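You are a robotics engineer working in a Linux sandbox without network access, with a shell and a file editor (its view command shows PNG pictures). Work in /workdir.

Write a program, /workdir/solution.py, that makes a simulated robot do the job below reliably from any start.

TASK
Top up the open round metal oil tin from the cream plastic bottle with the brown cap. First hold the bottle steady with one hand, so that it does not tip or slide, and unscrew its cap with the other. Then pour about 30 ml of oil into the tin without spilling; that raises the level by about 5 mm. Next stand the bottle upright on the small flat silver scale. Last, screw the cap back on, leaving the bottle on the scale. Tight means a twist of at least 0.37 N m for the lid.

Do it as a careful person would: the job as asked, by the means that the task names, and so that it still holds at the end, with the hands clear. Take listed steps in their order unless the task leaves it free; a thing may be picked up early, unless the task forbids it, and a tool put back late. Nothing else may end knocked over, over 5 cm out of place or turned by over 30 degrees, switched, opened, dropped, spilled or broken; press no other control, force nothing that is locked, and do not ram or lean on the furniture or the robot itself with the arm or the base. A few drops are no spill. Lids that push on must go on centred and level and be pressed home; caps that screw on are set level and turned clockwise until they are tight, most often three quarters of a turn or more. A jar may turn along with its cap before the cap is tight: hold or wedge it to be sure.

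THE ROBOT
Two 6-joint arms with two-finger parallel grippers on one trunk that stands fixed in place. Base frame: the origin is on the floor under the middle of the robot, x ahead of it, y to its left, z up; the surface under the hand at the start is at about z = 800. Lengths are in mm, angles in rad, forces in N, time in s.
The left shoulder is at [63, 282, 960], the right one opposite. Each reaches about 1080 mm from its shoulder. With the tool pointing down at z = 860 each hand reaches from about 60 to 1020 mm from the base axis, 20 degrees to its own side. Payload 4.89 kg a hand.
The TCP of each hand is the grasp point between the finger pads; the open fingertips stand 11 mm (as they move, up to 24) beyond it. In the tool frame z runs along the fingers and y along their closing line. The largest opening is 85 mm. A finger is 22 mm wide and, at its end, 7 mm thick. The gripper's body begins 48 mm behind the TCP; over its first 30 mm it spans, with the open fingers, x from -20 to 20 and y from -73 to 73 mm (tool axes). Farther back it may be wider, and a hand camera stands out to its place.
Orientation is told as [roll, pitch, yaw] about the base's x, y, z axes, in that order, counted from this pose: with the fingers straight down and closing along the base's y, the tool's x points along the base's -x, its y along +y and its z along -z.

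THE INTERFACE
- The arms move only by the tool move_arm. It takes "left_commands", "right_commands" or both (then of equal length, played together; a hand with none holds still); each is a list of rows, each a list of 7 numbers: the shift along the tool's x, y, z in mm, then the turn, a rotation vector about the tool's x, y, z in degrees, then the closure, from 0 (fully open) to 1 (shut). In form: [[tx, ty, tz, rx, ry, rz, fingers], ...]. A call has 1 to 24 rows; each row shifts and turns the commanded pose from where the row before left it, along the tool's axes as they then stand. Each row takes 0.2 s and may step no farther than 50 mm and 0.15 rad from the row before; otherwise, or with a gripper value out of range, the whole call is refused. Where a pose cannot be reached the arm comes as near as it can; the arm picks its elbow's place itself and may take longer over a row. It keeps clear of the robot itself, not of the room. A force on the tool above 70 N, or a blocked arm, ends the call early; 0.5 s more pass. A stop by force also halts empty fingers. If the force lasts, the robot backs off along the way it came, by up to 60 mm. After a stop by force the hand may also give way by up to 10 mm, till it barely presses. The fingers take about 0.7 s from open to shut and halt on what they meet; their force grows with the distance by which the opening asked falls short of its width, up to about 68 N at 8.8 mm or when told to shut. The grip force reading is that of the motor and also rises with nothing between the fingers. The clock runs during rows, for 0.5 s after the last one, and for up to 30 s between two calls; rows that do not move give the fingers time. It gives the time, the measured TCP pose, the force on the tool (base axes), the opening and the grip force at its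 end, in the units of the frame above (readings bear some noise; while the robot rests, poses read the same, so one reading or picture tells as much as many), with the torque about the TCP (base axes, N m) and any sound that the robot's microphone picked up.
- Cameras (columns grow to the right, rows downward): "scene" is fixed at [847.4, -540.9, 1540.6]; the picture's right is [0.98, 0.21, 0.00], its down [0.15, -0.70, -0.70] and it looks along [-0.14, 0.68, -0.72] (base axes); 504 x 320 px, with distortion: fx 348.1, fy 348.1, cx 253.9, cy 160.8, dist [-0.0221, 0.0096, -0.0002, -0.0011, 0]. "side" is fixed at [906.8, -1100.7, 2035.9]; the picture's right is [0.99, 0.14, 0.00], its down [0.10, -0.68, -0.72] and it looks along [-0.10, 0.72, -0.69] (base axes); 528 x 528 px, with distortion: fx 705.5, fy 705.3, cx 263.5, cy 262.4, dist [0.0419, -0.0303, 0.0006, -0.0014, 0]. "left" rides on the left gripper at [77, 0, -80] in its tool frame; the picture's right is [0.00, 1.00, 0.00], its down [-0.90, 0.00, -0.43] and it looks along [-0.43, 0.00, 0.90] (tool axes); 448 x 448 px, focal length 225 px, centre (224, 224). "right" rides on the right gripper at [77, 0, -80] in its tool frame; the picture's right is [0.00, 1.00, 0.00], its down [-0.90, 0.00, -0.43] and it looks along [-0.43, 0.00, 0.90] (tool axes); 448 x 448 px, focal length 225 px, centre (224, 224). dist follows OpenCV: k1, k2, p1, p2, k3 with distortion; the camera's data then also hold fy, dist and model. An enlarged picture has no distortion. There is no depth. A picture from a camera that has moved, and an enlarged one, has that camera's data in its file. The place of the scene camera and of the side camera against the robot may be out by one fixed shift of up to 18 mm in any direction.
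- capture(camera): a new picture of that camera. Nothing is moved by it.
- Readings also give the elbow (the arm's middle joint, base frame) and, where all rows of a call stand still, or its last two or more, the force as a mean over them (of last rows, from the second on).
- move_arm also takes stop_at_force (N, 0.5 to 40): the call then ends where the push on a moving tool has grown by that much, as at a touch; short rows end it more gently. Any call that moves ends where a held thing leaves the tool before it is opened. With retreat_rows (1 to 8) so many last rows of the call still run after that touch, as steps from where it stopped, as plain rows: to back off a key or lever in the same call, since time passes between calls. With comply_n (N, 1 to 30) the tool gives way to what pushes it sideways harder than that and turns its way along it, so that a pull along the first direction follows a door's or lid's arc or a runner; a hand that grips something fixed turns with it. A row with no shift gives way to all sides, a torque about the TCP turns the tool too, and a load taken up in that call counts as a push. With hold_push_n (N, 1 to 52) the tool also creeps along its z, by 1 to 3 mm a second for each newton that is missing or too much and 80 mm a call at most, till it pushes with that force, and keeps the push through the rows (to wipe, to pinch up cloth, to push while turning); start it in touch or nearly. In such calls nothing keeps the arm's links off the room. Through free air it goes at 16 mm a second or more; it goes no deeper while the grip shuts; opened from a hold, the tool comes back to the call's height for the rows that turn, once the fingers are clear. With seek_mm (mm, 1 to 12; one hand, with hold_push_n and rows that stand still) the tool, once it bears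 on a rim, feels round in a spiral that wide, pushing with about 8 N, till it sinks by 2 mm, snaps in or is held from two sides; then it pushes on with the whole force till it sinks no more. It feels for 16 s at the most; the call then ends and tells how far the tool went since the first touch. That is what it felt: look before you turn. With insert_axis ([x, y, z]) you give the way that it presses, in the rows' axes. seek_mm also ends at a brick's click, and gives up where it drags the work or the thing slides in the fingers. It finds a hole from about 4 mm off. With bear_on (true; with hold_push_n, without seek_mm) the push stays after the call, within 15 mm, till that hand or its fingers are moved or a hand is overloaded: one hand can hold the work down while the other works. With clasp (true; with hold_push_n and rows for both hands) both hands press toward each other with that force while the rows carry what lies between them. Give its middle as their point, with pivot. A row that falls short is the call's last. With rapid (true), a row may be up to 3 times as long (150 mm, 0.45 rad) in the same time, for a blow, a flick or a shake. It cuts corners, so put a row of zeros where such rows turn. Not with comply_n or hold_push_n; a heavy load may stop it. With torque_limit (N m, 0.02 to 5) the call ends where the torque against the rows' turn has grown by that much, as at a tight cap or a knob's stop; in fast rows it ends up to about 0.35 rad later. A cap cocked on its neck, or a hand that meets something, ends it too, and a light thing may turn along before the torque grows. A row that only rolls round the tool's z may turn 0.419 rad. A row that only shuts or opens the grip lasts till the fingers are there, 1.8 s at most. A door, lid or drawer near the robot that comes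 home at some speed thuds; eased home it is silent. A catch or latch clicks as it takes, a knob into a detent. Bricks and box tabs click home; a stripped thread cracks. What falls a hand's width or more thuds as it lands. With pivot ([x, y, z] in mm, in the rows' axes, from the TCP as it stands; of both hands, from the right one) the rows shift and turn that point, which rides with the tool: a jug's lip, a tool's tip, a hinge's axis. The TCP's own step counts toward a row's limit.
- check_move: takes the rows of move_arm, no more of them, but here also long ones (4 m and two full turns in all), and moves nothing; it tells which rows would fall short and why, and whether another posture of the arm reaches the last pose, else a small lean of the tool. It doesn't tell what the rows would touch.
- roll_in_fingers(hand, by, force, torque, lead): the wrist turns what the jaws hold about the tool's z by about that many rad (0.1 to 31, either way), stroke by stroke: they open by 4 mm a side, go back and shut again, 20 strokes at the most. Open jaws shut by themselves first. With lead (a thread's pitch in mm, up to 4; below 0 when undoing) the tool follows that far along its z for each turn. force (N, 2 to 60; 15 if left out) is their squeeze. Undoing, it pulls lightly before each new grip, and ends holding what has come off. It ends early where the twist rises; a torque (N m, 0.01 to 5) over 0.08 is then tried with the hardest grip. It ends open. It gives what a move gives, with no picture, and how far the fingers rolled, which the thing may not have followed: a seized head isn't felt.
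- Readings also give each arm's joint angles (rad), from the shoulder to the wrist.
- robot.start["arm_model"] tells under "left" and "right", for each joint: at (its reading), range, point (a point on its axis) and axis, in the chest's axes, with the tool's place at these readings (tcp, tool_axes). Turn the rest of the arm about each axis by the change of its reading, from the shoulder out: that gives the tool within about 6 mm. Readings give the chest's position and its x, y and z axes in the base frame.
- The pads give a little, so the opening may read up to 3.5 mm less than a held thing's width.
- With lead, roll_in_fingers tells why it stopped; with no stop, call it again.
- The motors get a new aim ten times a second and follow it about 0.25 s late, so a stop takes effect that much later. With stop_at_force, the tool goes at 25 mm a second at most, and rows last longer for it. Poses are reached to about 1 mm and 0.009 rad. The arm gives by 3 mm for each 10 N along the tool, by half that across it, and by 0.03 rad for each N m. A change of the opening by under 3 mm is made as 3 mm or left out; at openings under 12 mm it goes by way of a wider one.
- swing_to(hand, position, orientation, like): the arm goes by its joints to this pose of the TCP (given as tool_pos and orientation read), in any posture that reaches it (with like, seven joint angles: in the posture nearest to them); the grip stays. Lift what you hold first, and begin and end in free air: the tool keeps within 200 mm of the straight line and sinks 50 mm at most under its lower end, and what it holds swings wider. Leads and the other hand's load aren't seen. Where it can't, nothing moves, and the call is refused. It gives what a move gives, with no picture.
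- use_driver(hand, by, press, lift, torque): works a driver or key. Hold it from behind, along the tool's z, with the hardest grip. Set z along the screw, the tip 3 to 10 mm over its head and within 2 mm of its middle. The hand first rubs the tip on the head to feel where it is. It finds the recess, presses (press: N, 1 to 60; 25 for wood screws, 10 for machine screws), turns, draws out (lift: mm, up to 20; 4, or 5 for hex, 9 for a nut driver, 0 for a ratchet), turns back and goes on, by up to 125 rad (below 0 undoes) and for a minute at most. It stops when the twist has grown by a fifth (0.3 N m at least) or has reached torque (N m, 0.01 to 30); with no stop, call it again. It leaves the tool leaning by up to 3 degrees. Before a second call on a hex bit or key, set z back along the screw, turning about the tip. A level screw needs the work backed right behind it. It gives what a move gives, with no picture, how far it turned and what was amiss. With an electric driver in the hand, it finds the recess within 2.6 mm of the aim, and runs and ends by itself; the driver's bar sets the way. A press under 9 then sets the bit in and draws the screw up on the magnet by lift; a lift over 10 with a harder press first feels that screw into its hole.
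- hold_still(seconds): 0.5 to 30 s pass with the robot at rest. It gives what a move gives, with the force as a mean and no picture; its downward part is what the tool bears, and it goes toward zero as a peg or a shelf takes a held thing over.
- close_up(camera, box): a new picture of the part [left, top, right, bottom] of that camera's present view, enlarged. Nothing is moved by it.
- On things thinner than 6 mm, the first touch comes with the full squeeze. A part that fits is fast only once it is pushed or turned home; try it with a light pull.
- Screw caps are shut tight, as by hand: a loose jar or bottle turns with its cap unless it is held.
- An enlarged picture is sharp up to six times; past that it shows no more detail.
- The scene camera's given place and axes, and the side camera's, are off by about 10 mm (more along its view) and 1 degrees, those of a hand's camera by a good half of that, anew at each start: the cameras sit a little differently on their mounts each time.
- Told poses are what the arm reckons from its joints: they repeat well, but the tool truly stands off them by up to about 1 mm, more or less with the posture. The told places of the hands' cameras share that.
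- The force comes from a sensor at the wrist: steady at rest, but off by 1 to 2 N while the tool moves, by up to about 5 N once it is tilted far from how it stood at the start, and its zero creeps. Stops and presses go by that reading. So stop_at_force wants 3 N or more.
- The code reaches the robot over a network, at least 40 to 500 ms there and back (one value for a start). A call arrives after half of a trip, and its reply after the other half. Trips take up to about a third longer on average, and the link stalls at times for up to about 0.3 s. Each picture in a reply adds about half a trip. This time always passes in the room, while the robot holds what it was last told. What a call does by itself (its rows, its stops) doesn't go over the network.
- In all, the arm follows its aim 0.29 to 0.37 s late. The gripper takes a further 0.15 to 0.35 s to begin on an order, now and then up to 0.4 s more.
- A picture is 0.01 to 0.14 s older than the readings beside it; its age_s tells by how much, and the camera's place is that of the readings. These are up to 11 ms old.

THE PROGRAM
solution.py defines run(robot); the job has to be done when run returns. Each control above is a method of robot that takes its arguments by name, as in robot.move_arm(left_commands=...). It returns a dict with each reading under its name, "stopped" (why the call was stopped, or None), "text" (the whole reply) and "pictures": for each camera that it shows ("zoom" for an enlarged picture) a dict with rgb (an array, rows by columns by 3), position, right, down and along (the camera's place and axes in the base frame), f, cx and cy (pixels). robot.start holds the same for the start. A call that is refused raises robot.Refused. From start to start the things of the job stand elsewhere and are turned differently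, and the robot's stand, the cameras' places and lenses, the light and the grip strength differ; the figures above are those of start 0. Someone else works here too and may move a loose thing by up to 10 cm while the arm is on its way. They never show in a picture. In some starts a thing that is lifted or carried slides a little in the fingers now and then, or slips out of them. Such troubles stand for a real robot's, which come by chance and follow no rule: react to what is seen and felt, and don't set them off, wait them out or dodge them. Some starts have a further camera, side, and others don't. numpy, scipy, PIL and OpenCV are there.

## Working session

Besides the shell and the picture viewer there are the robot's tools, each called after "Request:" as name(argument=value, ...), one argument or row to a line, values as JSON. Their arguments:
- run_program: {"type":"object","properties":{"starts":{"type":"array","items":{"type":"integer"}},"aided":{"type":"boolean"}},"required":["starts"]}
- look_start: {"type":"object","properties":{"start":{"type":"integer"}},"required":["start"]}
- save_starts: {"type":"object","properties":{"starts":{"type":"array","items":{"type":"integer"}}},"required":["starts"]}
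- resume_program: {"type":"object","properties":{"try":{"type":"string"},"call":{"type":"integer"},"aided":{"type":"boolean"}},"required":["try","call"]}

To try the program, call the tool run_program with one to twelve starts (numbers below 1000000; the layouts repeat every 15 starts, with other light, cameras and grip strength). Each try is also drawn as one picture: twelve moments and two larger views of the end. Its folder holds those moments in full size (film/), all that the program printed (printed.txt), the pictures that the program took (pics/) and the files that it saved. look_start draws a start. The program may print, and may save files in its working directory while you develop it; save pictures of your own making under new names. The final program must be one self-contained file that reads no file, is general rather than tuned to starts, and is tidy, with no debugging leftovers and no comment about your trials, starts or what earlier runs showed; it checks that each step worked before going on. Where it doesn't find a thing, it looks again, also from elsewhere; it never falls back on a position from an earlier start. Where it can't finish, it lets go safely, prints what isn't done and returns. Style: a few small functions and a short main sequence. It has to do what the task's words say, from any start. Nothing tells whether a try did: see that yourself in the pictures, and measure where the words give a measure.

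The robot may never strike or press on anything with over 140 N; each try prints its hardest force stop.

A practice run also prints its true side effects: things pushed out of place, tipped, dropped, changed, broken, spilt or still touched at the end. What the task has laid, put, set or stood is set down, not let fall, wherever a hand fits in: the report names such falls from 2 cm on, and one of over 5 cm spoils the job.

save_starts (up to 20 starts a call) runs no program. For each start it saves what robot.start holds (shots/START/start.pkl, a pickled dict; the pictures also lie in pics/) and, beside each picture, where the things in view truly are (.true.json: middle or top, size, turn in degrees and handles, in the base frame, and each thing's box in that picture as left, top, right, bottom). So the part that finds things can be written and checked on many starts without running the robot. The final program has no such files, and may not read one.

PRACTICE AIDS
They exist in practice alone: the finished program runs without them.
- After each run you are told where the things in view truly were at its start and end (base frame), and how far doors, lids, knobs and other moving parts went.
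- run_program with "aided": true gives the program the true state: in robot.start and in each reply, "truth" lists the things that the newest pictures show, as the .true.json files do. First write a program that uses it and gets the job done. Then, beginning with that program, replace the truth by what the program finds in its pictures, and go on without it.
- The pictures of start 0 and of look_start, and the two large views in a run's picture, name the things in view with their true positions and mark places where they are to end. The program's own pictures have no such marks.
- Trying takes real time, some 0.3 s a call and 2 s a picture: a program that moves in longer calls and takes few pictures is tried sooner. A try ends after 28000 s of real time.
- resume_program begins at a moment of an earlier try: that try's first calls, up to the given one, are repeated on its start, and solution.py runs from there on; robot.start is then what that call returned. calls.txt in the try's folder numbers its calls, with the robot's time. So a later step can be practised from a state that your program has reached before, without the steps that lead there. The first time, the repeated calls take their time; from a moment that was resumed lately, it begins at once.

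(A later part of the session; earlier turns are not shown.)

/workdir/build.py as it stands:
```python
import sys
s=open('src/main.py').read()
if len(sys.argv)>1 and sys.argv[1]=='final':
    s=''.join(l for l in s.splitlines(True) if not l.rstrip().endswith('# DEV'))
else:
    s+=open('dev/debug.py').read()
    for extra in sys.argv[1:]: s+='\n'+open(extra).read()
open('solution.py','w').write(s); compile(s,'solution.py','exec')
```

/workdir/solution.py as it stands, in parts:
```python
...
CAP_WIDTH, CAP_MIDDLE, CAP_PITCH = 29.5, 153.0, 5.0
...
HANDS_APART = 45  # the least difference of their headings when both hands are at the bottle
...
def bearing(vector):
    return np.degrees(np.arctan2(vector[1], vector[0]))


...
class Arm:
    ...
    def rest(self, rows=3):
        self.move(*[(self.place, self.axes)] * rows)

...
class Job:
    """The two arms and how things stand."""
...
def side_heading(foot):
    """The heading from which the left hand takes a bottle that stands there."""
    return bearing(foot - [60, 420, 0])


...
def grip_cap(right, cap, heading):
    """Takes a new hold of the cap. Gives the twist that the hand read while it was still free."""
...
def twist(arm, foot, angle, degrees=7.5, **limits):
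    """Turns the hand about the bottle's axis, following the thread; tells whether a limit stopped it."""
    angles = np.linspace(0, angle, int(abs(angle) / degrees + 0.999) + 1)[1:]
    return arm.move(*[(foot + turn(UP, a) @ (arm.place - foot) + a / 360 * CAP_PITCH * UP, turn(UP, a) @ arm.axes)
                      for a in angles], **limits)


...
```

View /workdir/runs/044_start68/film.png

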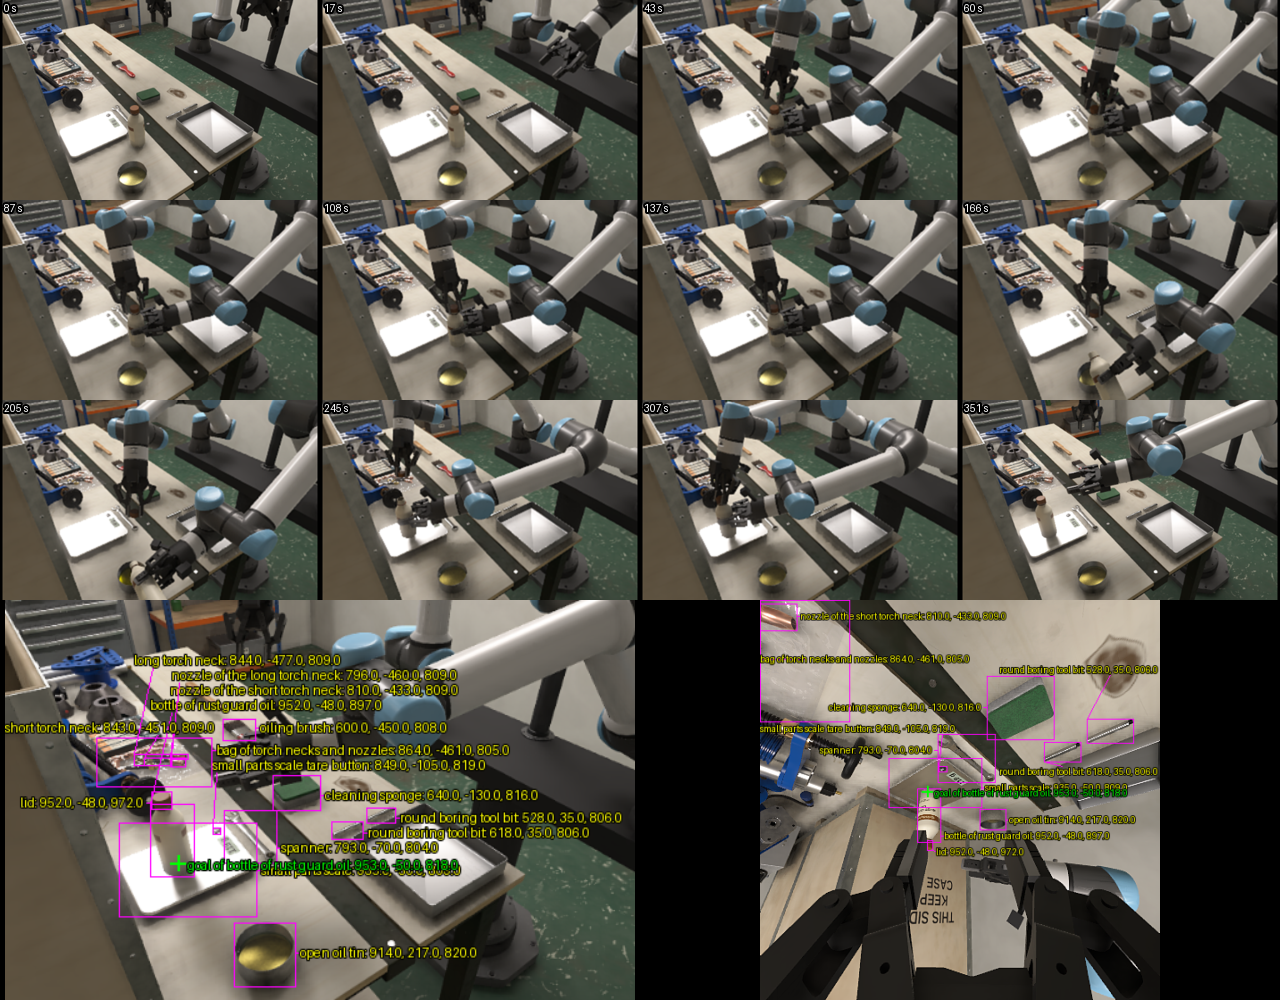

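Request:
run_program(
  starts=[314159,271828,161803,141421,577215,662607,299792,602214,138064,917283,845127,730561],
)

```text
start 314159: the program ran to its end; ended at 292 s after 287 calls; force stops 0; side effects: none; picture: runs/045_start314159/film.png
truly, at the start (base frame, mm): bottle of rust guard oil middle [694.0, 245.0, 879.0], turned -138.0 degrees; open oil tin middle [844.0, 190.0, 820.0], turned 69.0 degrees; small parts scale pan top [853.0, -100.0, 818.0], turned -90.0 degrees; lid middle [694.0, 245.0, 953.0], turned -138.0 degrees; round boring tool bit middle [427.0, -15.0, 806.0], turned -90.0 degrees; round boring tool bit middle [517.0, -15.0, 806.0], turned -90.0 degrees; cleaning sponge middle [540.0, -180.0, 816.0]; steel parts tray middle [450.0, 145.0, 817.0], turned -90.0 degrees; spanner middle [693.0, -120.0, 804.0], turned -89.0 degrees
truly, at the end (base frame, mm): bottle of rust guard oil middle [844.0, -96.0, 897.0], turned -158.0 degrees; open oil tin middle [844.0, 190.0, 820.0], turned 69.0 degrees; small parts scale pan top [853.0, -100.0, 818.0], turned -90.0 degrees; lid middle [844.0, -96.0, 972.0], turned -120.0 degrees; small parts scale middle [835.0, -100.0, 809.0], turned -90.0 degrees; small parts scale tare button middle [749.0, -155.0, 819.0], slid to -0.0 (shut 0.0, open 2.0); spanner middle [693.0, -120.0, 804.0], turned -89.0 degrees; cleaning sponge middle [540.0, -180.0, 816.0]; round boring tool bit middle [517.0, -15.0, 806.0], turned -90.0 degrees; nozzle of the short torch neck middle [710.0, -483.0, 809.0], turned -148.0 degrees; nozzle of the long torch neck middle [696.0, -510.0, 809.0], turned -128.0 degrees; short torch neck middle [743.0, -501.0, 809.0], turned -148.0 degrees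; round boring tool bit middle [427.0, -15.0, 806.0], turned -90.0 degrees; oiling brush middle [500.0, -500.0, 808.0], turned -90.0 degrees; feed bracket with lead screw middle [924.0, -396.0, 845.0], turned 10.0 degrees; bag of torch necks and nozzles middle [764.0, -511.0, 805.0]
truly, parts that move: small parts scale tare button slides from 0 (shut) to 2 (open) mm: -0 at the start, -0 to -0 on the way, -0 at the end; bearing ring of the feed bracket turns from 0 (shut) to 360 (open) degrees: 0 at the start, 0 to 0 on the way, 0 at the end; lead screw turns from 0 (shut) to -24840 (open) degrees: -0 at the start, -0 to -0 on the way, -0 at the end; wing nut of the short-handled threaded sleeve turns from -1440 (shut) to 7743 (open) degrees: -0.3 at the start, -0.3 to -0.3 on the way, -0.3 at the end
The tin has gained 30 ml.
The cap is tightened to 0.62 N m.

start 271828: the program ran to its end; ended at 382 s after 269 calls; force stops 0; side effects: none; picture: runs/045_start271828/film.png
truly, at the start (base frame, mm): bottle of rust guard oil middle [754.0, 145.0, 879.0], turned -68.0 degrees; open oil tin middle [950.0, 159.0, 820.0], turned -72.0 degrees; small parts scale pan top [903.0, -100.0, 818.0], turned -90.0 degrees; cleaning sponge middle [590.0, -180.0, 816.0]; lid middle [754.0, 145.0, 953.0], turned -68.0 degrees; round boring tool bit middle [567.0, -15.0, 806.0], turned -90.0 degrees; round boring tool bit middle [477.0, -15.0, 806.0], turned -90.0 degrees; steel parts tray middle [500.0, 145.0, 817.0], turned -90.0 degrees; spanner middle [743.0, -120.0, 804.0], turned -89.0 degrees; small parts scale tare button middle [799.0, -155.0, 819.0], slid to -0.0 (shut 0.0, open 2.0)
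truly, at the end (base frame, mm): bottle of rust guard oil middle [894.0, -94.0, 897.0], turned -78.0 degrees; open oil tin middle [950.0, 159.0, 820.0], turned -72.0 degrees; small parts scale pan top [903.0, -100.0, 818.0], turned -90.0 degrees; lid middle [894.0, -94.0, 972.0], turned -40.0 degrees; small parts scale tare button middle [799.0, -155.0, 819.0], slid to -0.0 (shut 0.0, open 2.0); small parts scale middle [885.0, -100.0, 809.0], turned -90.0 degrees; spanner middle [743.0, -120.0, 804.0], turned -89.0 degrees; cleaning sponge middle [590.0, -180.0, 816.0]; round boring tool bit middle [567.0, -15.0, 806.0], turned -90.0 degrees; nozzle of the short torch neck middle [760.0, -482.0, 809.0], turned -148.0 degrees; oiling brush middle [550.0, -500.0, 808.0], turned -90.0 degrees; nozzle of the long torch neck middle [746.0, -510.0, 809.0], turned -128.0 degrees; round boring tool bit middle [477.0, -15.0, 806.0], turned -90.0 degrees; short torch neck middle [793.0, -501.0, 809.0], turned -148.0 degrees; bag of torch necks and nozzles middle [814.0, -511.0, 805.0]; steel parts tray middle [500.0, 145.0, 817.0], turned -90.0 degrees
truly, parts that move: small parts scale tare button slides from 0 (shut) to 2 (open) mm: -0 at the start, -0 to -0 on the way, -0 at the end; bearing ring of the feed bracket turns from 0 (shut) to 360 (open) degrees: 0 at the start, 0 to 0 on the way, 0 at the end; lead screw turns from 0 (shut) to -24840 (open) degrees: -0 at the start, -0 to -0 on the way, -0 at the end; wing nut of the short-handled threaded sleeve turns from -1440 (shut) to 7743 (open) degrees: -0.3 at the start, -0.3 to -0.3 on the way, -0.3 at the end
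The tin has gained 29 ml.
The cap is tightened to 0.60 N m.

start 161803: the program ran to its end; ended at 685 s after 440 calls; force stops 0; side effects: none; picture: runs/045_start161803/film.png
truly, at the start (base frame, mm): bottle of rust guard oil middle [754.0, 145.0, 879.0], turned -68.0 degrees; open oil tin middle [950.0, 159.0, 820.0], turned -72.0 degrees; small parts scale pan top [903.0, -100.0, 818.0], turned -90.0 degrees; cleaning sponge middle [590.0, -180.0, 816.0]; round boring tool bit middle [567.0, -15.0, 806.0], turned -90.0 degrees; round boring tool bit middle [477.0, -15.0, 806.0], turned -90.0 degrees; spanner middle [743.0, -120.0, 804.0], turned -89.0 degrees; small parts scale tare button middle [799.0, -155.0, 819.0], slid to -0.0 (shut 0.0, open 2.0); lid middle [754.0, 145.0, 953.0], turned -68.0 degrees; steel parts tray middle [500.0, 145.0, 817.0], turned -90.0 degrees; oiling brush middle [550.0, -500.0, 808.0], turned -90.0 degrees
truly, at the end (base frame, mm): bottle of rust guard oil middle [900.0, -97.0, 897.0], turned -78.0 degrees; open oil tin middle [950.0, 159.0, 820.0], turned -72.0 degrees; small parts scale pan top [903.0, -100.0, 818.0], turned -90.0 degrees; lid middle [900.0, -97.0, 972.0], turned -169.0 degrees; small parts scale middle [885.0, -100.0, 809.0], turned -90.0 degrees; small parts scale tare button middle [799.0, -155.0, 819.0], slid to -0.0 (shut 0.0, open 2.0); spanner middle [743.0, -120.0, 804.0], turned -89.0 degrees; cleaning sponge middle [590.0, -180.0, 816.0]; round boring tool bit middle [567.0, -15.0, 806.0], turned -90.0 degrees; nozzle of the short torch neck middle [760.0, -482.0, 809.0], turned -148.0 degrees; oiling brush middle [550.0, -500.0, 808.0], turned -90.0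 degrees; nozzle of the long torch neck middle [746.0, -510.0, 809.0], turned -128.0 degrees; round boring tool bit middle [477.0, -15.0, 806.0], turned -90.0 degrees; short torch neck middle [793.0, -501.0, 809.0], turned -148.0 degrees; bag of torch necks and nozzles middle [814.0, -511.0, 805.0]; long torch neck middle [794.0, -527.0, 809.0], turned -128.0 degrees
truly, parts that move: small parts scale tare button slides from 0 (shut) to 2 (open) mm: -0 at the start, -0 to -0 on the way, -0 at the end; bearing ring of the feed bracket turns from 0 (shut) to 360 (open) degrees: 0 at the start, 0 to 0 on the way, 0 at the end; lead screw turns from 0 (shut) to -24840 (open) degrees: -0 at the start, -0 to -0 on the way, -0 at the end; wing nut of the short-handled threaded sleeve turns from -1440 (shut) to 7743 (open) degrees: -0.3 at the start, -0.3 to -0.3 on the way, -0.3 at the end
In pour_oil: stopped in row 9 (right hand): the held thing left the tool; the commanded pose is now the measured one.
The tin has gained 29 ml.
In screw_cap_on: the cap did not get tight.
The cap is tightened to 0.53 N m.

start 141421: the program ran to its end; ended at 293 s after 266 calls; force stops 0; side effects: none; picture: runs/045_start141421/film.png
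truly, at the start (base frame, mm): bottle of rust guard oil middle [767.0, 81.0, 879.0], turned 151.0 degrees; open oil tin middle [954.0, 126.0, 820.0], turned -102.0 degrees; small parts scale pan top [903.0, -100.0, 818.0], turned -90.0 degrees; cleaning sponge middle [590.0, -180.0, 816.0]; round boring tool bit middle [567.0, -15.0, 806.0], turned -90.0 degrees; lid middle [767.0, 81.0, 953.0], turned 151.0 degrees; spanner middle [743.0, -120.0, 804.0], turned -89.0 degrees; round boring tool bit middle [477.0, -15.0, 806.0], turned -90.0 degrees; steel parts tray middle [500.0, 145.0, 817.0], turned -90.0 degrees; small parts scale tare button middle [799.0, -155.0, 819.0], slid to -0.0 (shut 0.0, open 2.0); small parts scale middle [885.0, -100.0, 809.0], turned -90.0 degrees
truly, at the end (base frame, mm): bottle of rust guard oil middle [898.0, -97.0, 897.0], turned 135.0 degrees; open oil tin middle [954.0, 126.0, 820.0], turned -102.0 degrees; small parts scale pan top [903.0, -100.0, 818.0], turned -90.0 degrees; lid middle [898.0, -97.0, 972.0], turned 161.0 degrees; small parts scale tare button middle [799.0, -155.0, 819.0], slid to -0.0 (shut 0.0, open 2.0); small parts scale middle [885.0, -100.0, 809.0], turned -90.0 degrees; spanner middle [743.0, -120.0, 804.0], turned -89.0 degrees; cleaning sponge middle [590.0, -180.0, 816.0]; round boring tool bit middle [567.0, -15.0, 806.0], turned -90.0 degrees; nozzle of the short torch neck middle [760.0, -483.0, 809.0], turned -148.0 degrees; nozzle of the long torch neck middle [746.0, -510.0, 809.0], turned -128.0 degrees; round boring tool bit middle [477.0, -15.0, 806.0], turned -90.0 degrees; short torch neck middle [793.0, -501.0, 809.0], turned -148.0 degrees; bag of torch necks and nozzles middle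 [814.0, -511.0, 805.0]; steel parts tray middle [500.0, 145.0, 817.0], turned -90.0 degrees; long torch neck middle [794.0, -527.0, 809.0], turned -128.0 degrees
truly, parts that move: small parts scale tare button slides from 0 (shut) to 2 (open) mm: -0 at the start, -0 to -0 on the way, -0 at the end; bearing ring of the feed bracket turns from 0 (shut) to 360 (open) degrees: 0 at the start, 0 to 0 on the way, 0 at the end; lead screw turns from 0 (shut) to -24840 (open) degrees: -0 at the start, -0 to -0 on the way, -0 at the end; wing nut of the short-handled threaded sleeve turns from -1440 (shut) to 7743 (open) degrees: -0.3 at the start, -0.3 to -0.3 on the way, -0.3 at the end
The tin has gained 29 ml.
The cap is tightened to 0.53 N m.

start 577215: the program ran to its end; ended at 289 s after 293 calls; force stops 0; side effects: none; picture: runs/045_start577215/film.png
truly, at the start (base frame, mm): bottle of rust guard oil middle [812.0, 137.0, 879.0], turned 17.0 degrees; open oil tin middle [977.0, 118.0, 820.0], turned 131.0 degrees; small parts scale pan top [953.0, -100.0, 818.0], turned -90.0 degrees; steel parts tray middle [550.0, 145.0, 817.0], turned -90.0 degrees; cleaning sponge middle [640.0, -180.0, 816.0]; round boring tool bit middle [527.0, -15.0, 806.0], turned -90.0 degrees; round boring tool bit middle [617.0, -15.0, 806.0], turned -90.0 degrees; lid middle [812.0, 137.0, 953.0], turned 17.0 degrees; spanner middle [793.0, -120.0, 804.0], turned -89.0 degrees; small parts scale tare button middle [849.0, -155.0, 819.0], slid to -0.0 (shut 0.0, open 2.0)
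truly, at the end (base frame, mm): bottle of rust guard oil middle [954.0, -100.0, 897.0], turned 15.0 degrees; open oil tin middle [977.0, 118.0, 820.0], turned 131.0 degrees; small parts scale pan top [953.0, -100.0, 818.0], turned -90.0 degrees; lid middle [954.0, -100.0, 972.0], turned 29.0 degrees; small parts scale middle [935.0, -100.0, 809.0], turned -90.0 degrees; small parts scale tare button middle [849.0, -155.0, 819.0], slid to -0.0 (shut 0.0, open 2.0); spanner middle [793.0, -120.0, 804.0], turned -89.0 degrees; cleaning sponge middle [640.0, -180.0, 816.0]; round boring tool bit middle [617.0, -15.0, 806.0], turned -90.0 degrees; oiling brush middle [600.0, -500.0, 808.0], turned -90.0 degrees; nozzle of the short torch neck middle [810.0, -482.0, 809.0], turned -148.0 degrees; round boring tool bit middle [527.0, -15.0, 806.0], turned -90.0 degrees; nozzle of the long torch neck middle [796.0, -510.0, 809.0], turned -128.0 degrees; steel parts tray middle [550.0, 145.0, 817.0], turned -90.0 degrees; short torch neck middle [843.0, -501.0, 809.0], turned -148.0 degrees; feed bracket with lead screw middle [1024.0, -396.0, 845.0], turned 10.0 degrees
truly, parts that move: small parts scale tare button slides from 0 (shut) to 2 (open) mm: -0 at the start, -0 to -0 on the way, -0 at the end; bearing ring of the feed bracket turns from 0 (shut) to 360 (open) degrees: 0 at the start, 0 to 0 on the way, 0 at the end; lead screw turns from 0 (shut) to -24840 (open) degrees: -0 at the start, -0 to -0 on the way, -0 at the end; wing nut of the short-handled threaded sleeve turns from -1440 (shut) to 7743 (open) degrees: -0.3 at the start, -0.3 to -0.3 on the way, -0.3 at the end
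The tin has gained 30 ml.
The cap is tightened to 0.61 N m.

start 662607: the program ran to its end; ended at 295 s after 272 calls; force stops 0; side effects: none; picture: runs/045_start662607/film.png
truly, at the start (base frame, mm): bottle of rust guard oil middle [766.0, 200.0, 879.0], turned -103.0 degrees; open oil tin middle [875.0, 115.0, 820.0], turned -11.0 degrees; small parts scale pan top [903.0, -50.0, 818.0], turned -90.0 degrees; lid middle [766.0, 200.0, 953.0], turned -103.0 degrees; steel parts tray middle [500.0, 195.0, 817.0], turned -90.0 degrees; cleaning sponge middle [590.0, -130.0, 816.0]; round boring tool bit middle [567.0, 35.0, 806.0], turned -90.0 degrees; round boring tool bit middle [477.0, 35.0, 806.0], turned -90.0 degrees; spanner middle [743.0, -70.0, 804.0], turned -89.0 degrees; small parts scale tare button middle [799.0, -105.0, 819.0], slid to -0.0 (shut 0.0, open 2.0); oiling brush middle [550.0, -450.0, 808.0], turned -90.0 degrees
truly, at the end (base frame, mm): bottle of rust guard oil middle [897.0, -47.0, 897.0], turned -115.0 degrees; open oil tin middle [875.0, 115.0, 820.0], turned -11.0 degrees; small parts scale pan top [903.0, -50.0, 818.0], turned -90.0 degrees; lid middle [897.0, -47.0, 972.0], turned -82.0 degrees; small parts scale tare button middle [799.0, -105.0, 819.0], slid to -0.0 (shut 0.0, open 2.0); small parts scale middle [885.0, -50.0, 809.0], turned -90.0 degrees; spanner middle [743.0, -70.0, 804.0], turned -89.0 degrees; round boring tool bit middle [567.0, 35.0, 806.0], turned -90.0 degrees; cleaning sponge middle [590.0, -130.0, 816.0]; nozzle of the short torch neck middle [760.0, -432.0, 809.0], turned -148.0 degrees; oiling brush middle [550.0, -450.0, 808.0], turned -90.0 degrees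; nozzle of the long torch neck middle [746.0, -460.0, 809.0], turned -128.0 degrees; short torch neck middle [793.0, -451.0, 809.0], turned -148.0 degrees; bag of torch necks and nozzles middle [814.0, -461.0, 805.0]; long torch neck middle [794.0, -477.0, 809.0], turned -128.0 degrees; round boring tool bit middle [477.0, 35.0, 806.0], turned -90.0 degrees
truly, parts that move: small parts scale tare button slides from 0 (shut) to 2 (open) mm: -0 at the start, -0 to -0 on the way, -0 at the end; bearing ring of the feed bracket turns from 0 (shut) to 360 (open) degrees: 0 at the start, 0 to 0 on the way, 0 at the end; lead screw turns from 0 (shut) to -24840 (open) degrees: -0 at the start, -0 to -0 on the way, -0 at the end; wing nut of the short-handled threaded sleeve turns from -1440 (shut) to 7743 (open) degrees: -0.3 at the start, -0.3 to -0.3 on the way, -0.3 at the end
The tin has gained 29 ml.
The cap is tightened to 0.56 N m.

start 299792: the program ran to its end; ended at 330 s after 277 calls; force stops 0; side effects: none; picture: runs/045_start299792/film.png
truly, at the start (base frame, mm): bottle of rust guard oil middle [753.0, 194.0, 879.0], turned 131.0 degrees; open oil tin middle [870.0, 76.0, 820.0], turned 76.0 degrees; small parts scale pan top [903.0, -100.0, 818.0], turned -90.0 degrees; cleaning sponge middle [590.0, -180.0, 816.0]; lid middle [753.0, 194.0, 953.0], turned 131.0 degrees; round boring tool bit middle [477.0, -15.0, 806.0], turned -90.0 degrees; round boring tool bit middle [567.0, -15.0, 806.0], turned -90.0 degrees; steel parts tray middle [500.0, 145.0, 817.0], turned -90.0 degrees; spanner middle [743.0, -120.0, 804.0], turned -89.0 degrees; small parts scale tare button middle [799.0, -155.0, 819.0], slid to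 -0.0 (shut 0.0, open 2.0)
truly, at the end (base frame, mm): bottle of rust guard oil middle [898.0, -95.0, 897.0], turned 118.0 degrees; open oil tin middle [870.0, 76.0, 820.0], turned 76.0 degrees; small parts scale pan top [903.0, -100.0, 818.0], turned -90.0 degrees; lid middle [898.0, -95.0, 972.0], turned 155.0 degrees; small parts scale middle [885.0, -100.0, 809.0], turned -90.0 degrees; small parts scale tare button middle [799.0, -155.0, 819.0], slid to -0.0 (shut 0.0, open 2.0); spanner middle [743.0, -120.0, 804.0], turned -89.0 degrees; cleaning sponge middle [590.0, -180.0, 816.0]; round boring tool bit middle [567.0, -15.0, 806.0], turned -90.0 degrees; nozzle of the short torch neck middle [760.0, -483.0, 809.0], turned -148.0 degrees; oiling brush middle [550.0, -500.0, 808.0], turned -90.0 degrees; nozzle of the long torch neck middle [746.0, -510.0, 809.0], turned -128.0 degrees; round boring tool bit middle [477.0, -15.0, 806.0], turned -90.0 degrees; short torch neck middle [793.0, -501.0, 809.0], turned -148.0 degrees; bag of torch necks and nozzles middle [814.0, -511.0, 805.0]; steel parts tray middle [500.0, 145.0, 817.0], turned -90.0 degrees
truly, parts that move: small parts scale tare button slides from 0 (shut) to 2 (open) mm: -0 at the start, -0 to -0 on the way, -0 at the end; bearing ring of the feed bracket turns from 0 (shut) to 360 (open) degrees: 0 at the start, 0 to 0 on the way, 0 at the end; lead screw turns from 0 (shut) to -24840 (open) degrees: -0 at the start, -0 to -0 on the way, -0 at the end; wing nut of the short-handled threaded sleeve turns from -1440 (shut) to 7743 (open) degrees: -0.3 at the start, -0.3 to -0.3 on the way, -0.3 at the end
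The tin has gained 30 ml.
The cap is tightened to 0.57 N m.

start 602214: the program ran to its end; ended at 351 s after 271 calls; force stops 0; side effects: none; picture: runs/045_start602214/film.png
truly, at the start (base frame, mm): bottle of rust guard oil middle [713.0, 150.0, 879.0], turned -159.0 degrees; open oil tin middle [853.0, 94.0, 820.0], turned 141.0 degrees; small parts scale pan top [853.0, -100.0, 818.0], turned -90.0 degrees; lid middle [713.0, 150.0, 953.0], turned -159.0 degrees; cleaning sponge middle [540.0, -180.0, 816.0]; steel parts tray middle [450.0, 145.0, 817.0], turned -90.0 degrees; round boring tool bit middle [517.0, -15.0, 806.0], turned -90.0 degrees; spanner middle [693.0, -120.0, 804.0], turned -89.0 degrees; round boring tool bit middle [427.0, -15.0, 806.0], turned -90.0 degrees; small parts scale tare button middle [749.0, -155.0, 819.0], slid to -0.0 (shut 0.0, open 2.0); small parts scale middle [835.0, -100.0, 809.0], turned -90.0 degrees; oiling brush middle [500.0, -500.0, 808.0], turned -90.0 degrees
truly, at the end (base frame, mm): bottle of rust guard oil middle [850.0, -98.0, 897.0], turned -169.0 degrees; open oil tin middle [853.0, 94.0, 820.0], turned 141.0 degrees; small parts scale pan top [853.0, -100.0, 818.0], turned -90.0 degrees; lid middle [850.0, -98.0, 972.0], turned -131.0 degrees; small parts scale middle [835.0, -100.0, 809.0], turned -90.0 degrees; small parts scale tare button middle [749.0, -155.0, 819.0], slid to -0.0 (shut 0.0, open 2.0); spanner middle [693.0, -120.0, 804.0], turned -89.0 degrees; cleaning sponge middle [540.0, -180.0, 816.0]; round boring tool bit middle [517.0, -15.0, 806.0], turned -90.0 degrees; nozzle of the short torch neck middle [710.0, -483.0, 809.0], turned -148.0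 degrees; nozzle of the long torch neck middle [696.0, -510.0, 809.0], turned -128.0 degrees; short torch neck middle [743.0, -501.0, 809.0], turned -148.0 degrees; oiling brush middle [500.0, -500.0, 808.0], turned -90.0 degrees; bag of torch necks and nozzles middle [764.0, -511.0, 805.0]; feed bracket with lead screw middle [924.0, -396.0, 845.0], turned 10.0 degrees; round boring tool bit middle [427.0, -15.0, 806.0], turned -90.0 degrees
truly, parts that move: small parts scale tare button slides from 0 (shut) to 2 (open) mm: -0 at the start, -0 to -0 on the way, -0 at the end; bearing ring of the feed bracket turns from 0 (shut) to 360 (open) degrees: 0 at the start, 0 to 0 on the way, 0 at the end; lead screw turns from 0 (shut) to -24840 (open) degrees: -0 at the start, -0 to -0 on the way, -0 at the end; wing nut of the short-handled threaded sleeve turns from -1440 (shut) to 7743 (open) degrees: -0.3 at the start, -0.3 to -0.3 on the way, -0.3 at the end
The tin has gained 31 ml.
The cap is tightened to 0.56 N m.

start 138064: the program ran to its end; ended at 341 s after 269 calls; force stops 0; side effects: none; picture: runs/045_start138064/film.png
truly, at the start (base frame, mm): bottle of rust guard oil middle [809.0, 127.0, 879.0], turned 141.0 degrees; open oil tin middle [813.0, 241.0, 820.0], turned 85.0 degrees; small parts scale pan top [903.0, -100.0, 818.0], turned -90.0 degrees; lid middle [809.0, 127.0, 953.0], turned 141.0 degrees; cleaning sponge middle [590.0, -180.0, 816.0]; round boring tool bit middle [567.0, -15.0, 806.0], turned -90.0 degrees; round boring tool bit middle [477.0, -15.0, 806.0], turned -90.0 degrees; spanner middle [743.0, -120.0, 804.0], turned -89.0 degrees; steel parts tray middle [500.0, 145.0, 817.0], turned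 -90.0 degrees; small parts scale tare button middle [799.0, -155.0, 819.0], slid to -0.0 (shut 0.0, open 2.0); small parts scale middle [885.0, -100.0, 809.0], turned -90.0 degrees
truly, at the end (base frame, mm): bottle of rust guard oil middle [897.0, -97.0, 897.0], turned 132.0 degrees; open oil tin middle [813.0, 241.0, 820.0], turned 85.0 degrees; small parts scale pan top [903.0, -100.0, 818.0], turned -90.0 degrees; lid middle [897.0, -97.0, 972.0], turned 169.0 degrees; small parts scale middle [885.0, -100.0, 809.0], turned -90.0 degrees; small parts scale tare button middle [799.0, -155.0, 819.0], slid to -0.0 (shut 0.0, open 2.0); spanner middle [743.0, -120.0, 804.0], turned -89.0 degrees; cleaning sponge middle [590.0, -180.0, 816.0]; round boring tool bit middle [567.0, -15.0, 806.0], turned -90.0 degrees; nozzle of the short torch neck middle [760.0, -483.0, 809.0], turned -148.0 degrees; oiling brush middle [550.0, -500.0, 808.0], turned -90.0 degrees; nozzle of the long torch neck middle [746.0, -510.0, 809.0], turned -128.0 degrees; round boring tool bit middle [477.0, -15.0, 806.0], turned -90.0 degrees; short torch neck middle [793.0, -501.0, 809.0], turned -148.0 degrees; bag of torch necks and nozzles middle [814.0, -511.0, 805.0]; steel parts tray middle [500.0, 145.0, 817.0], turned -90.0 degrees
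truly, parts that move: small parts scale tare button slides from 0 (shut) to 2 (open) mm: -0 at the start, -0 to -0 on the way, -0 at the end; bearing ring of the feed bracket turns from 0 (shut) to 360 (open) degrees: 0 at the start, 0 to 0 on the way, 0 at the end; lead screw turns from 0 (shut) to -24840 (open) degrees: -0 at the start, -0 to -0 on the way, -0 at the end; wing nut of the short-handled threaded sleeve turns from -1440 (shut) to 7743 (open) degrees: -0.3 at the start, -0.3 to -0.3 on the way, -0.3 at the end
The tin has gained 30 ml.
The cap is tightened to 0.57 N m.

start 917283: the program ran to its end; ended at 308 s after 286 calls; force stops 0; side effects: none; picture: runs/045_start917283/film.png
truly, at the start (base frame, mm): bottle of rust guard oil middle [620.0, -144.0, 879.0], turned 25.0 degrees; open oil tin middle [810.0, 184.0, 820.0], turned 55.0 degrees; small parts scale pan top [903.0, -150.0, 818.0], turned -90.0 degrees; lid middle [620.0, -144.0, 953.0], turned 25.0 degrees; cleaning sponge middle [590.0, -230.0, 816.0]; steel parts tray middle [500.0, 95.0, 817.0], turned -90.0 degrees; round boring tool bit middle [477.0, -65.0, 806.0], turned -90.0 degrees; round boring tool bit middle [567.0, -65.0, 806.0], turned -90.0 degrees; oiling brush middle [550.0, -550.0, 808.0], turned -90.0 degrees; spanner middle [743.0, -170.0, 804.0], turned -89.0 degrees
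truly, at the end (base frame, mm): bottle of rust guard oil middle [896.0, -145.0, 897.0], turned 40.0 degrees; open oil tin middle [810.0, 184.0, 820.0], turned 55.0 degrees; small parts scale pan top [903.0, -150.0, 818.0], turned -90.0 degrees; lid middle [896.0, -145.0, 972.0], turned 135.0 degrees; small parts scale middle [885.0, -150.0, 809.0], turned -90.0 degrees; small parts scale tare button middle [799.0, -205.0, 819.0], slid to -0.0 (shut 0.0, open 2.0); spanner middle [743.0, -170.0, 804.0], turned -89.0 degrees; cleaning sponge middle [590.0, -230.0, 816.0]; round boring tool bit middle [567.0, -65.0, 806.0], turned -90.0 degrees; round boring tool bit middle [477.0, -65.0, 806.0], turned -90.0 degrees; nozzle of the short torch neck middle [760.0, -533.0, 809.0], turned -148.0 degrees; oiling brush middle [550.0, -550.0, 808.0], turned -90.0 degrees; steel parts tray middle [500.0, 95.0, 817.0], turned -90.0 degrees; nozzle of the long torch neck middle [746.0, -560.0, 809.0], turned -128.0 degrees; short torch neck middle [793.0, -551.0, 809.0], turned -148.0 degrees; feed bracket with lead screw middle [974.0, -446.0, 845.0], turned 10.0 degrees
truly, parts that move: small parts scale tare button slides from 0 (shut) to 2 (open) mm: -0 at the start, -0 to -0 on the way, -0 at the end; bearing ring of the feed bracket turns from 0 (shut) to 360 (open) degrees: 0 at the start, 0 to 0 on the way, 0 at the end; lead screw turns from 0 (shut) to -24840 (open) degrees: -0 at the start, -0 to -0 on the way, -0 at the end; wing nut of the short-handled threaded sleeve turns from -1440 (shut) to 7743 (open) degrees: -0.3 at the start, -0.3 to -0.3 on the way, -0.3 at the end
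The tin has gained 28 ml.
The cap is tightened to 0.56 N m.

start 845127: the program ran to its end; ended at 407 s after 257 calls; force stops 0; side effects: none; picture: runs/045_start845127/film.png
truly, at the start (base frame, mm): bottle of rust guard oil middle [766.0, 200.0, 879.0], turned -103.0 degrees; open oil tin middle [875.0, 115.0, 820.0], turned -11.0 degrees; small parts scale pan top [903.0, -50.0, 818.0], turned -90.0 degrees; lid middle [766.0, 200.0, 953.0], turned -103.0 degrees; cleaning sponge middle [590.0, -130.0, 816.0]; steel parts tray middle [500.0, 195.0, 817.0], turned -90.0 degrees; round boring tool bit middle [567.0, 35.0, 806.0], turned -90.0 degrees; round boring tool bit middle [477.0, 35.0, 806.0], turned -90.0 degrees; spanner middle [743.0, -70.0, 804.0], turned -89.0 degrees; small parts scale tare button middle [799.0, -105.0, 819.0], slid to -0.0 (shut 0.0, open 2.0)
truly, at the end (base frame, mm): bottle of rust guard oil middle [893.0, -44.0, 897.0], turned -114.0 degrees; open oil tin middle [875.0, 115.0, 820.0], turned -11.0 degrees; small parts scale pan top [903.0, -50.0, 818.0], turned -90.0 degrees; lid middle [893.0, -44.0, 972.0], turned -81.0 degrees; small parts scale tare button middle [799.0, -105.0, 819.0], slid to -0.0 (shut 0.0, open 2.0); small parts scale middle [885.0, -50.0, 809.0], turned -90.0 degrees; spanner middle [743.0, -70.0, 804.0], turned -89.0 degrees; round boring tool bit middle [567.0, 35.0, 806.0], turned -90.0 degrees; cleaning sponge middle [590.0, -130.0, 816.0]; nozzle of the short torch neck middle [760.0, -432.0, 809.0], turned -148.0 degrees; oiling brush middle [550.0, -450.0, 808.0], turned -90.0 degrees; nozzle of the long torch neck middle [746.0, -460.0, 809.0], turned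 -128.0 degrees; short torch neck middle [793.0, -451.0, 809.0], turned -148.0 degrees; round boring tool bit middle [477.0, 35.0, 806.0], turned -90.0 degrees; bag of torch necks and nozzles middle [814.0, -461.0, 805.0]; long torch neck middle [794.0, -477.0, 809.0], turned -128.0 degrees
truly, parts that move: small parts scale tare button slides from 0 (shut) to 2 (open) mm: -0 at the start, -0 to -0 on the way, -0 at the end; bearing ring of the feed bracket turns from 0 (shut) to 360 (open) degrees: 0 at the start, 0 to 0 on the way, 0 at the end; lead screw turns from 0 (shut) to -24840 (open) degrees: -0 at the start, -0 to -0 on the way, -0 at the end; wing nut of the short-handled threaded sleeve turns from -1440 (shut) to 7743 (open) degrees: -0.3 at the start, -0.3 to -0.3 on the way, -0.3 at the end
The tin has gained 30 ml.
The cap is tightened to 0.54 N m.

start 730561: the program ran to its end; ended at 291 s after 282 calls; force stops 0; side effects: none; picture: runs/045_start730561/film.png
truly, at the start (base frame, mm): bottle of rust guard oil middle [767.0, 81.0, 879.0], turned 151.0 degrees; open oil tin middle [954.0, 126.0, 820.0], turned -102.0 degrees; small parts scale pan top [903.0, -100.0, 818.0], turned -90.0 degrees; cleaning sponge middle [590.0, -180.0, 816.0]; lid middle [767.0, 81.0, 953.0], turned 151.0 degrees; steel parts tray middle [500.0, 145.0, 817.0], turned -90.0 degrees; round boring tool bit middle [477.0, -15.0, 806.0], turned -90.0 degrees; round boring tool bit middle [567.0, -15.0, 806.0], turned -90.0 degrees; spanner middle [743.0, -120.0, 804.0], turned -89.0 degrees
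truly, at the end (base frame, mm): bottle of rust guard oil middle [898.0, -96.0, 897.0], turned 141.0 degrees; open oil tin middle [954.0, 126.0, 820.0], turned -102.0 degrees; small parts scale pan top [903.0, -100.0, 818.0], turned -90.0 degrees; lid middle [898.0, -96.0, 972.0], turned 179.0 degrees; small parts scale middle [885.0, -100.0, 809.0], turned -90.0 degrees; small parts scale tare button middle [799.0, -155.0, 819.0], slid to -0.0 (shut 0.0, open 2.0); spanner middle [743.0, -120.0, 804.0], turned -89.0 degrees; cleaning sponge middle [590.0, -180.0, 816.0]; round boring tool bit middle [567.0, -15.0, 806.0], turned -90.0 degrees; nozzle of the short torch neck middle [760.0, -483.0, 809.0], turned -148.0 degrees; oiling brush middle [550.0, -500.0, 808.0], turned -90.0 degrees; nozzle of the long torch neck middle [746.0, -510.0, 809.0], turned -128.0 degrees; round boring tool bit middle [477.0, -15.0, 806.0], turned -90.0 degrees; short torch neck middle [793.0, -501.0, 809.0], turned -148.0 degrees; bag of torch necks and nozzles middle [814.0, -511.0, 805.0]; steel parts tray middle [500.0, 145.0, 817.0], turned -90.0 degrees
truly, parts that move: small parts scale tare button slides from 0 (shut) to 2 (open) mm: -0 at the start, -0 to -0 on the way, -0 at the end; bearing ring of the feed bracket turns from 0 (shut) to 360 (open) degrees: 0 at the start, 0 to 0 on the way, 0 at the end; lead screw turns from 0 (shut) to -24840 (open) degrees: -0 at the start, -0 to -0 on the way, -0 at the end; wing nut of the short-handled threaded sleeve turns from -1440 (shut) to 7743 (open) degrees: -0.3 at the start, -0.3 to -0.3 on the way, -0.3 at the end
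The tin has gained 28 ml.
The cap is tightened to 0.57 N m.
```

```bash
cd /workdir; awk '{printf "%s:%s:%s ", $1,$2,substr($4,1,3)} END{print ""}' runs/045_start161803/calls.txt | cut -c1800-; cat resume.py; head -3 runs/045_start161803/calls.txt
```

```text
4.2:cap 143:184.7:clo 144:186.1:mov 145:186.4:clo 146:186.9:cap 147:187.3:clo 148:188.7:mov 149:189.0:clo 150:189.6:cap 151:190.0:clo 152:191.3:mov 153:191.6:clo 154:192.1:cap 155:192.5:clo 156:193.9:mov 157:194.2:clo 158:194.7:cap 159:195.1:clo 160:196.5:mov 161:196.9:clo 162:197.3:cap 163:197.8:clo 164:199.2:mov 165:199.5:clo 166:200.0:cap 167:200.5:clo 168:201.8:mov 169:202.2:clo 170:202.8:cap 171:203.2:clo 172:204.6:mov 173:204.9:clo 174:205.4:cap 175:205.8:clo 176:207.2:mov 177:207.6:clo 178:208.1:cap 179:208.6:clo 180:210.0:mov 181:210.3:clo 182:210.8:cap 183:211.4:clo 184:212.8:mov 185:213.1:clo 186:213.6:cap 187:214.0:clo 188:215.4:mov 189:215.7:clo 190:216.2:clo 191:217.6:mov 192:217.9:clo 193:219.4:mov 194:219.8:clo 195:221.1:mov 196:221.4:clo 197:222.8:mov 198:223.1:clo 199:224.5:mov 200:224.9:clo 201:226.3:mov 202:226.7:clo 203:228.1:mov 204:228.4:clo 205:229.8:mov 206:230.1:clo 207:231.6:mov 208:231.9:clo 209:233.2:mov 210:233.6:clo 211:234.9:mov 212:235.3:clo 213:236.7:mov 214:237.1:clo 215:238.4:mov 216:238.7:clo 217:240.0:mov 218:240.3:clo 219:241.9:mov 220:245.0:mov 221:245.3:clo 222:248.9:mov 223:250.1:mov 224:255.3:mov 225:255.6:cap 226:256.4:clo 227:257.8:mov 228:259.1:mov 229:259.4:cap 230:259.9:clo 231:264.1:mov 232:266.7:mov 233:267.0:cap 234:267.6:clo 235:271.2:mov 236:271.6:cap 237:272.0:clo 238:272.9:che 239:274.4:mov 240:275.8:mov 241:281.5:mov 242:282.9:mov 243:284.1:mov 244:285.9:mov 245:287.2:mov 246:292.9:mov 247:297.8:mov 248:301.6:mov 249:303.4:mov 250:306.6:mov 251:312.2:mov 252:312.5:cap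 253:313.0:clo 254:316.1:mov 255:316.4:cap 256:316.9:clo 257:317.5:che 258:318.7:mov 259:323.3:mov 260:329.1:mov 261:330.3:mov 262:332.8:mov 263:334.0:mov 264:339.8:mov 265:341.8:mov 266:345.7:mov 267:347.4:mov 268:350.6:mov 269:356.3:mov 270:356.6:cap 271:357.1:clo 272:360.2:mov 273:360.5:cap 274:361.0:clo 275:361.6:che 276:362.8:mov 277:364.4:mov 278:370.2:mov 279:371.4:mov 280:374.0:mov 281:375.2:mov 282:376.4:mov 283:381.4:mov 284:381.7:che 285:382.0:che 286:383.2:mov 287:384.6:mov 288:384.9:cap 289:385.4:clo 290:391.4:mov 291:394.0:mov 292:394.3:cap 293:394.9:clo 294:396.3:mov 295:402.1:mov 296:404.0:mov 297:405.6:mov 298:405.9:cap 299:406.4:clo 300:407.8:mov 301:410.0:mov 302:410.4:che 303:413.8:mov 304:414.1:cap 305:414.5:clo 306:415.9:mov 307:418.9:mov 308:424.1:mov 309:425.2:mov 310:426.8:mov 311:428.1:mov 312:429.9:mov 313:435.7:mov 314:438.2:mov 315:440.9:mov 316:442.6:mov 317:448.4:mov 318:450.8:mov 319:453.6:mov 320:455.4:mov 321:461.2:mov 322:463.6:mov 323:466.4:mov 324:468.4:mov 325:474.0:mov 326:475.6:mov 327:478.0:mov 328:479.9:mov 329:481.2:mov 330:482.4:mov 331:483.6:mov 332:484.8:mov 333:486.0:mov 334:487.2:mov 335:488.4:mov 336:489.6:mov 337:490.8:mov 338:492.0:mov 339:493.1:mov 340:494.5:mov 341:496.1:mov 342:497.3:mov 343:500.8:mov 344:502.1:mov 345:502.5:cap 346:502.9:clo 347:503.4:che 348:503.7:che 349:504.9:mov 350:506.9:mov 351:507.2:cap 352:507.7:clo 353:509.1:mov 354:510.8:mov 355:513.1:mov 356:516.6:mov 357:518.2:mov 358:519.6:mov 359:521.2:mov 360:522.4:mov 361:524.0:mov 362:526.6:mov 363:528.6:mov 364:532.0:mov 365:533.6:mov 366:535.0:mov 367:536.6:mov 368:537.8:mov 369:539.5:mov 370:542.3:mov 371:544.1:mov 372:547.4:mov 373:549.0:mov 374:550.5:mov 375:552.0:mov 376:553.2:mov 377:554.9:mov 378:557.5:mov 379:559.3:mov 380:562.7:mov 381:564.3:mov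 382:565.7:mov 383:567.4:mov 384:568.6:mov 385:570.2:mov 386:573.2:mov 387:575.2:mov 388:578.6:mov 389:580.2:mov 390:581.6:mov 391:583.2:mov 392:584.8:mov 393:585.1:cap 394:585.5:clo 395:587.0:mov 396:590.1:mov 397:590.5:clo 398:591.0:che 399:594.4:mov 400:594.8:cap 401:595.2:clo 402:596.6:mov 403:599.5:mov 404:604.7:mov 405:605.9:mov 406:607.5:mov 407:608.8:mov 408:611.3:mov 409:617.1:mov 410:618.8:mov 411:621.5:mov 412:623.4:mov 413:629.2:mov 414:631.0:mov 415:633.6:mov 416:635.4:mov 417:641.2:mov 418:642.8:mov 419:645.4:mov 420:647.2:mov 421:652.9:mov 422:654.5:mov 423:657.1:mov 424:658.9:mov 425:661.4:mov 426:663.2:mov 427:664.7:mov 428:666.5:mov 429:667.7:mov 430:669.0:mov 431:670.1:mov 432:671.4:mov 433:673.0:mov 434:674.2:mov 435:677.8:mov 436:680.2:mov 437:682.0:mov 438:684.0:mov 439:684.4:cap 440:684.8:clo 
import sys,glob,pickle,subprocess
run,step=sys.argv[1:3]; d=glob.glob(f'runs/{run}')[0]
f=sorted(glob.glob(f'{d}/state_*{step}*.pkl'))[0]; st=pickle.load(open(f,'rb'))
calls=[l.split() for l in open(d+'/calls.txt')]
n=[int(c[0]) for c in calls if c[0].isdigit() and abs(float(c[1])-st['time'])<0.06]
open('dev/x_resume.py','w').write(f"""
def find_things(job):
    import pickle
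    st = pickle.loads({pickle.dumps(st)!r})
    for a, (m, w, c) in zip((job.left, job.right), st.pop("arms")): a.mount, a.white, a.closure = m, w, c
    st["top"] = COLLAR if st["top"] else BOTTLE
    vars(job).update(st)
_carry = carry_out
_ORDER = ["hold_bottle", "unscrew_cap", "pour_oil", "stand_on_scale", "screw_cap_on", "let_go"]
def carry_out(job, step):
    if step.__name__ not in _ORDER or _ORDER.index(step.__name__) >= _ORDER.index({st['step']!r}): _carry(job, step)
""")
subprocess.run(['python','build.py','dev/x_resume.py']+sys.argv[3:]); print(f,'call',n)
1 2.8 s move_arm
2 3.0 s capture
3 6.9 s swing_to
```

View /workdir/runs/045_start161803/film.png

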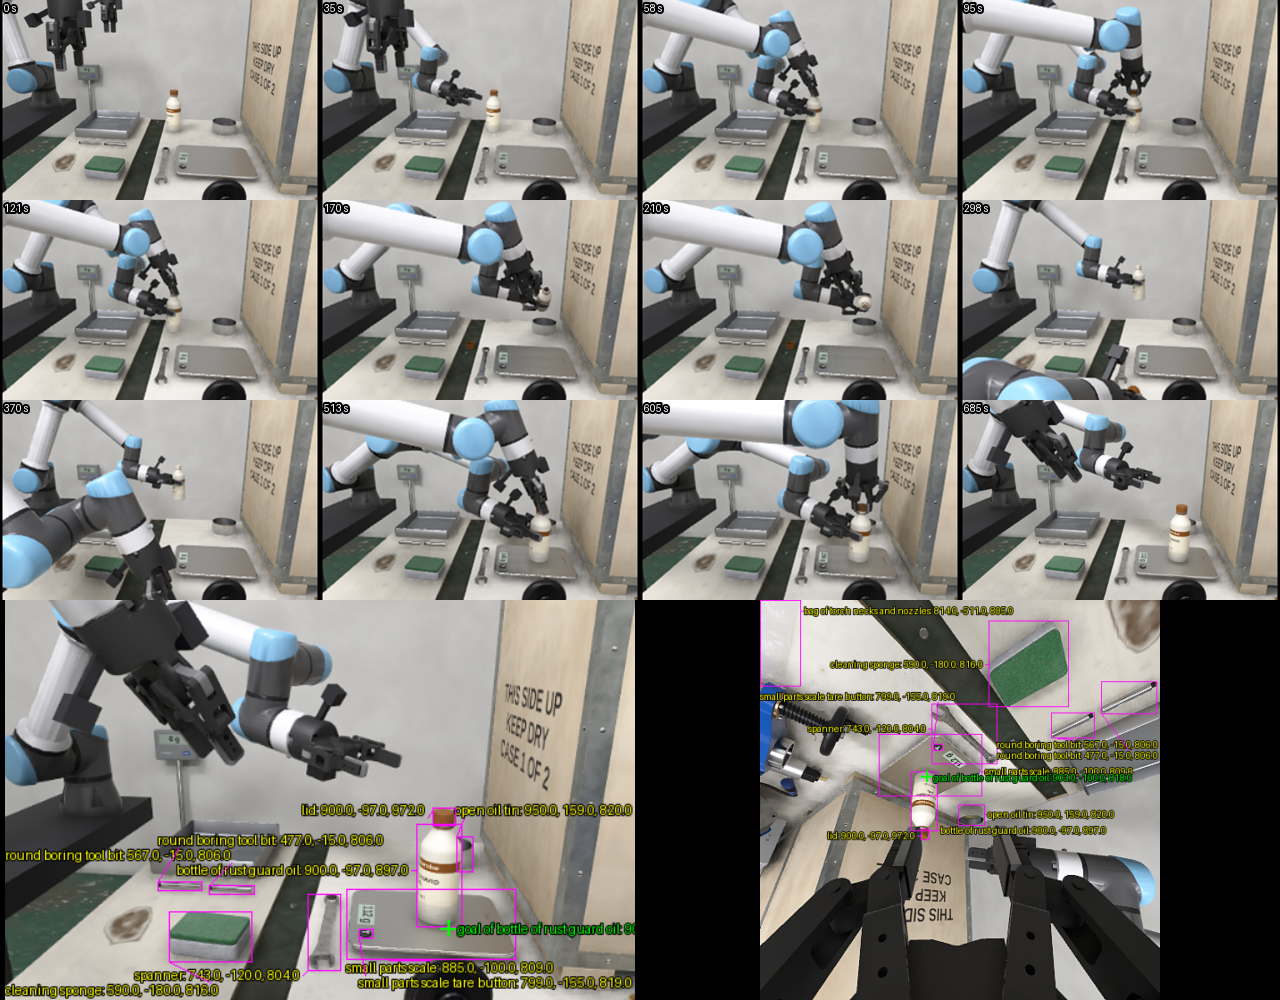

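```bash
cd /workdir; cp solution.py src/final_v8.py; cat > dev/x_peek.py <<'E'
def run(robot):
    print(robot.start["text"][:1500])
    job = Job(robot); r = job.right; r.closure = 1; job.left.closure = 1
    cap = np.array([900., -97, 818]); cap[2] = r.place[2] + 11 * r.axes[2, 2] - CAP_MIDDLE
    print("heading", bearing(r.axes[:, 2]), "cap", cap, r.place + 11 * r.axes[:, 2])
    r.rest(); print(r.force, r.torque, job.left.force, job.left.torque)
    last = side_heading(cap) + HANDS_APART + 60
    free = grip_cap(r, cap, last); print("free", free, r.force, r.torque)
    for k in range(22):
        twist(r, cap, -2); print(k, round(bearing(r.axes[:, 2]) - last, 1), r.force, r.torque, round(r.torque[2] - free, 2))
        if r.torque[2] - free > 0.7: break
E
python build.py dev/x_peek.py
```

```text
(no output)
```

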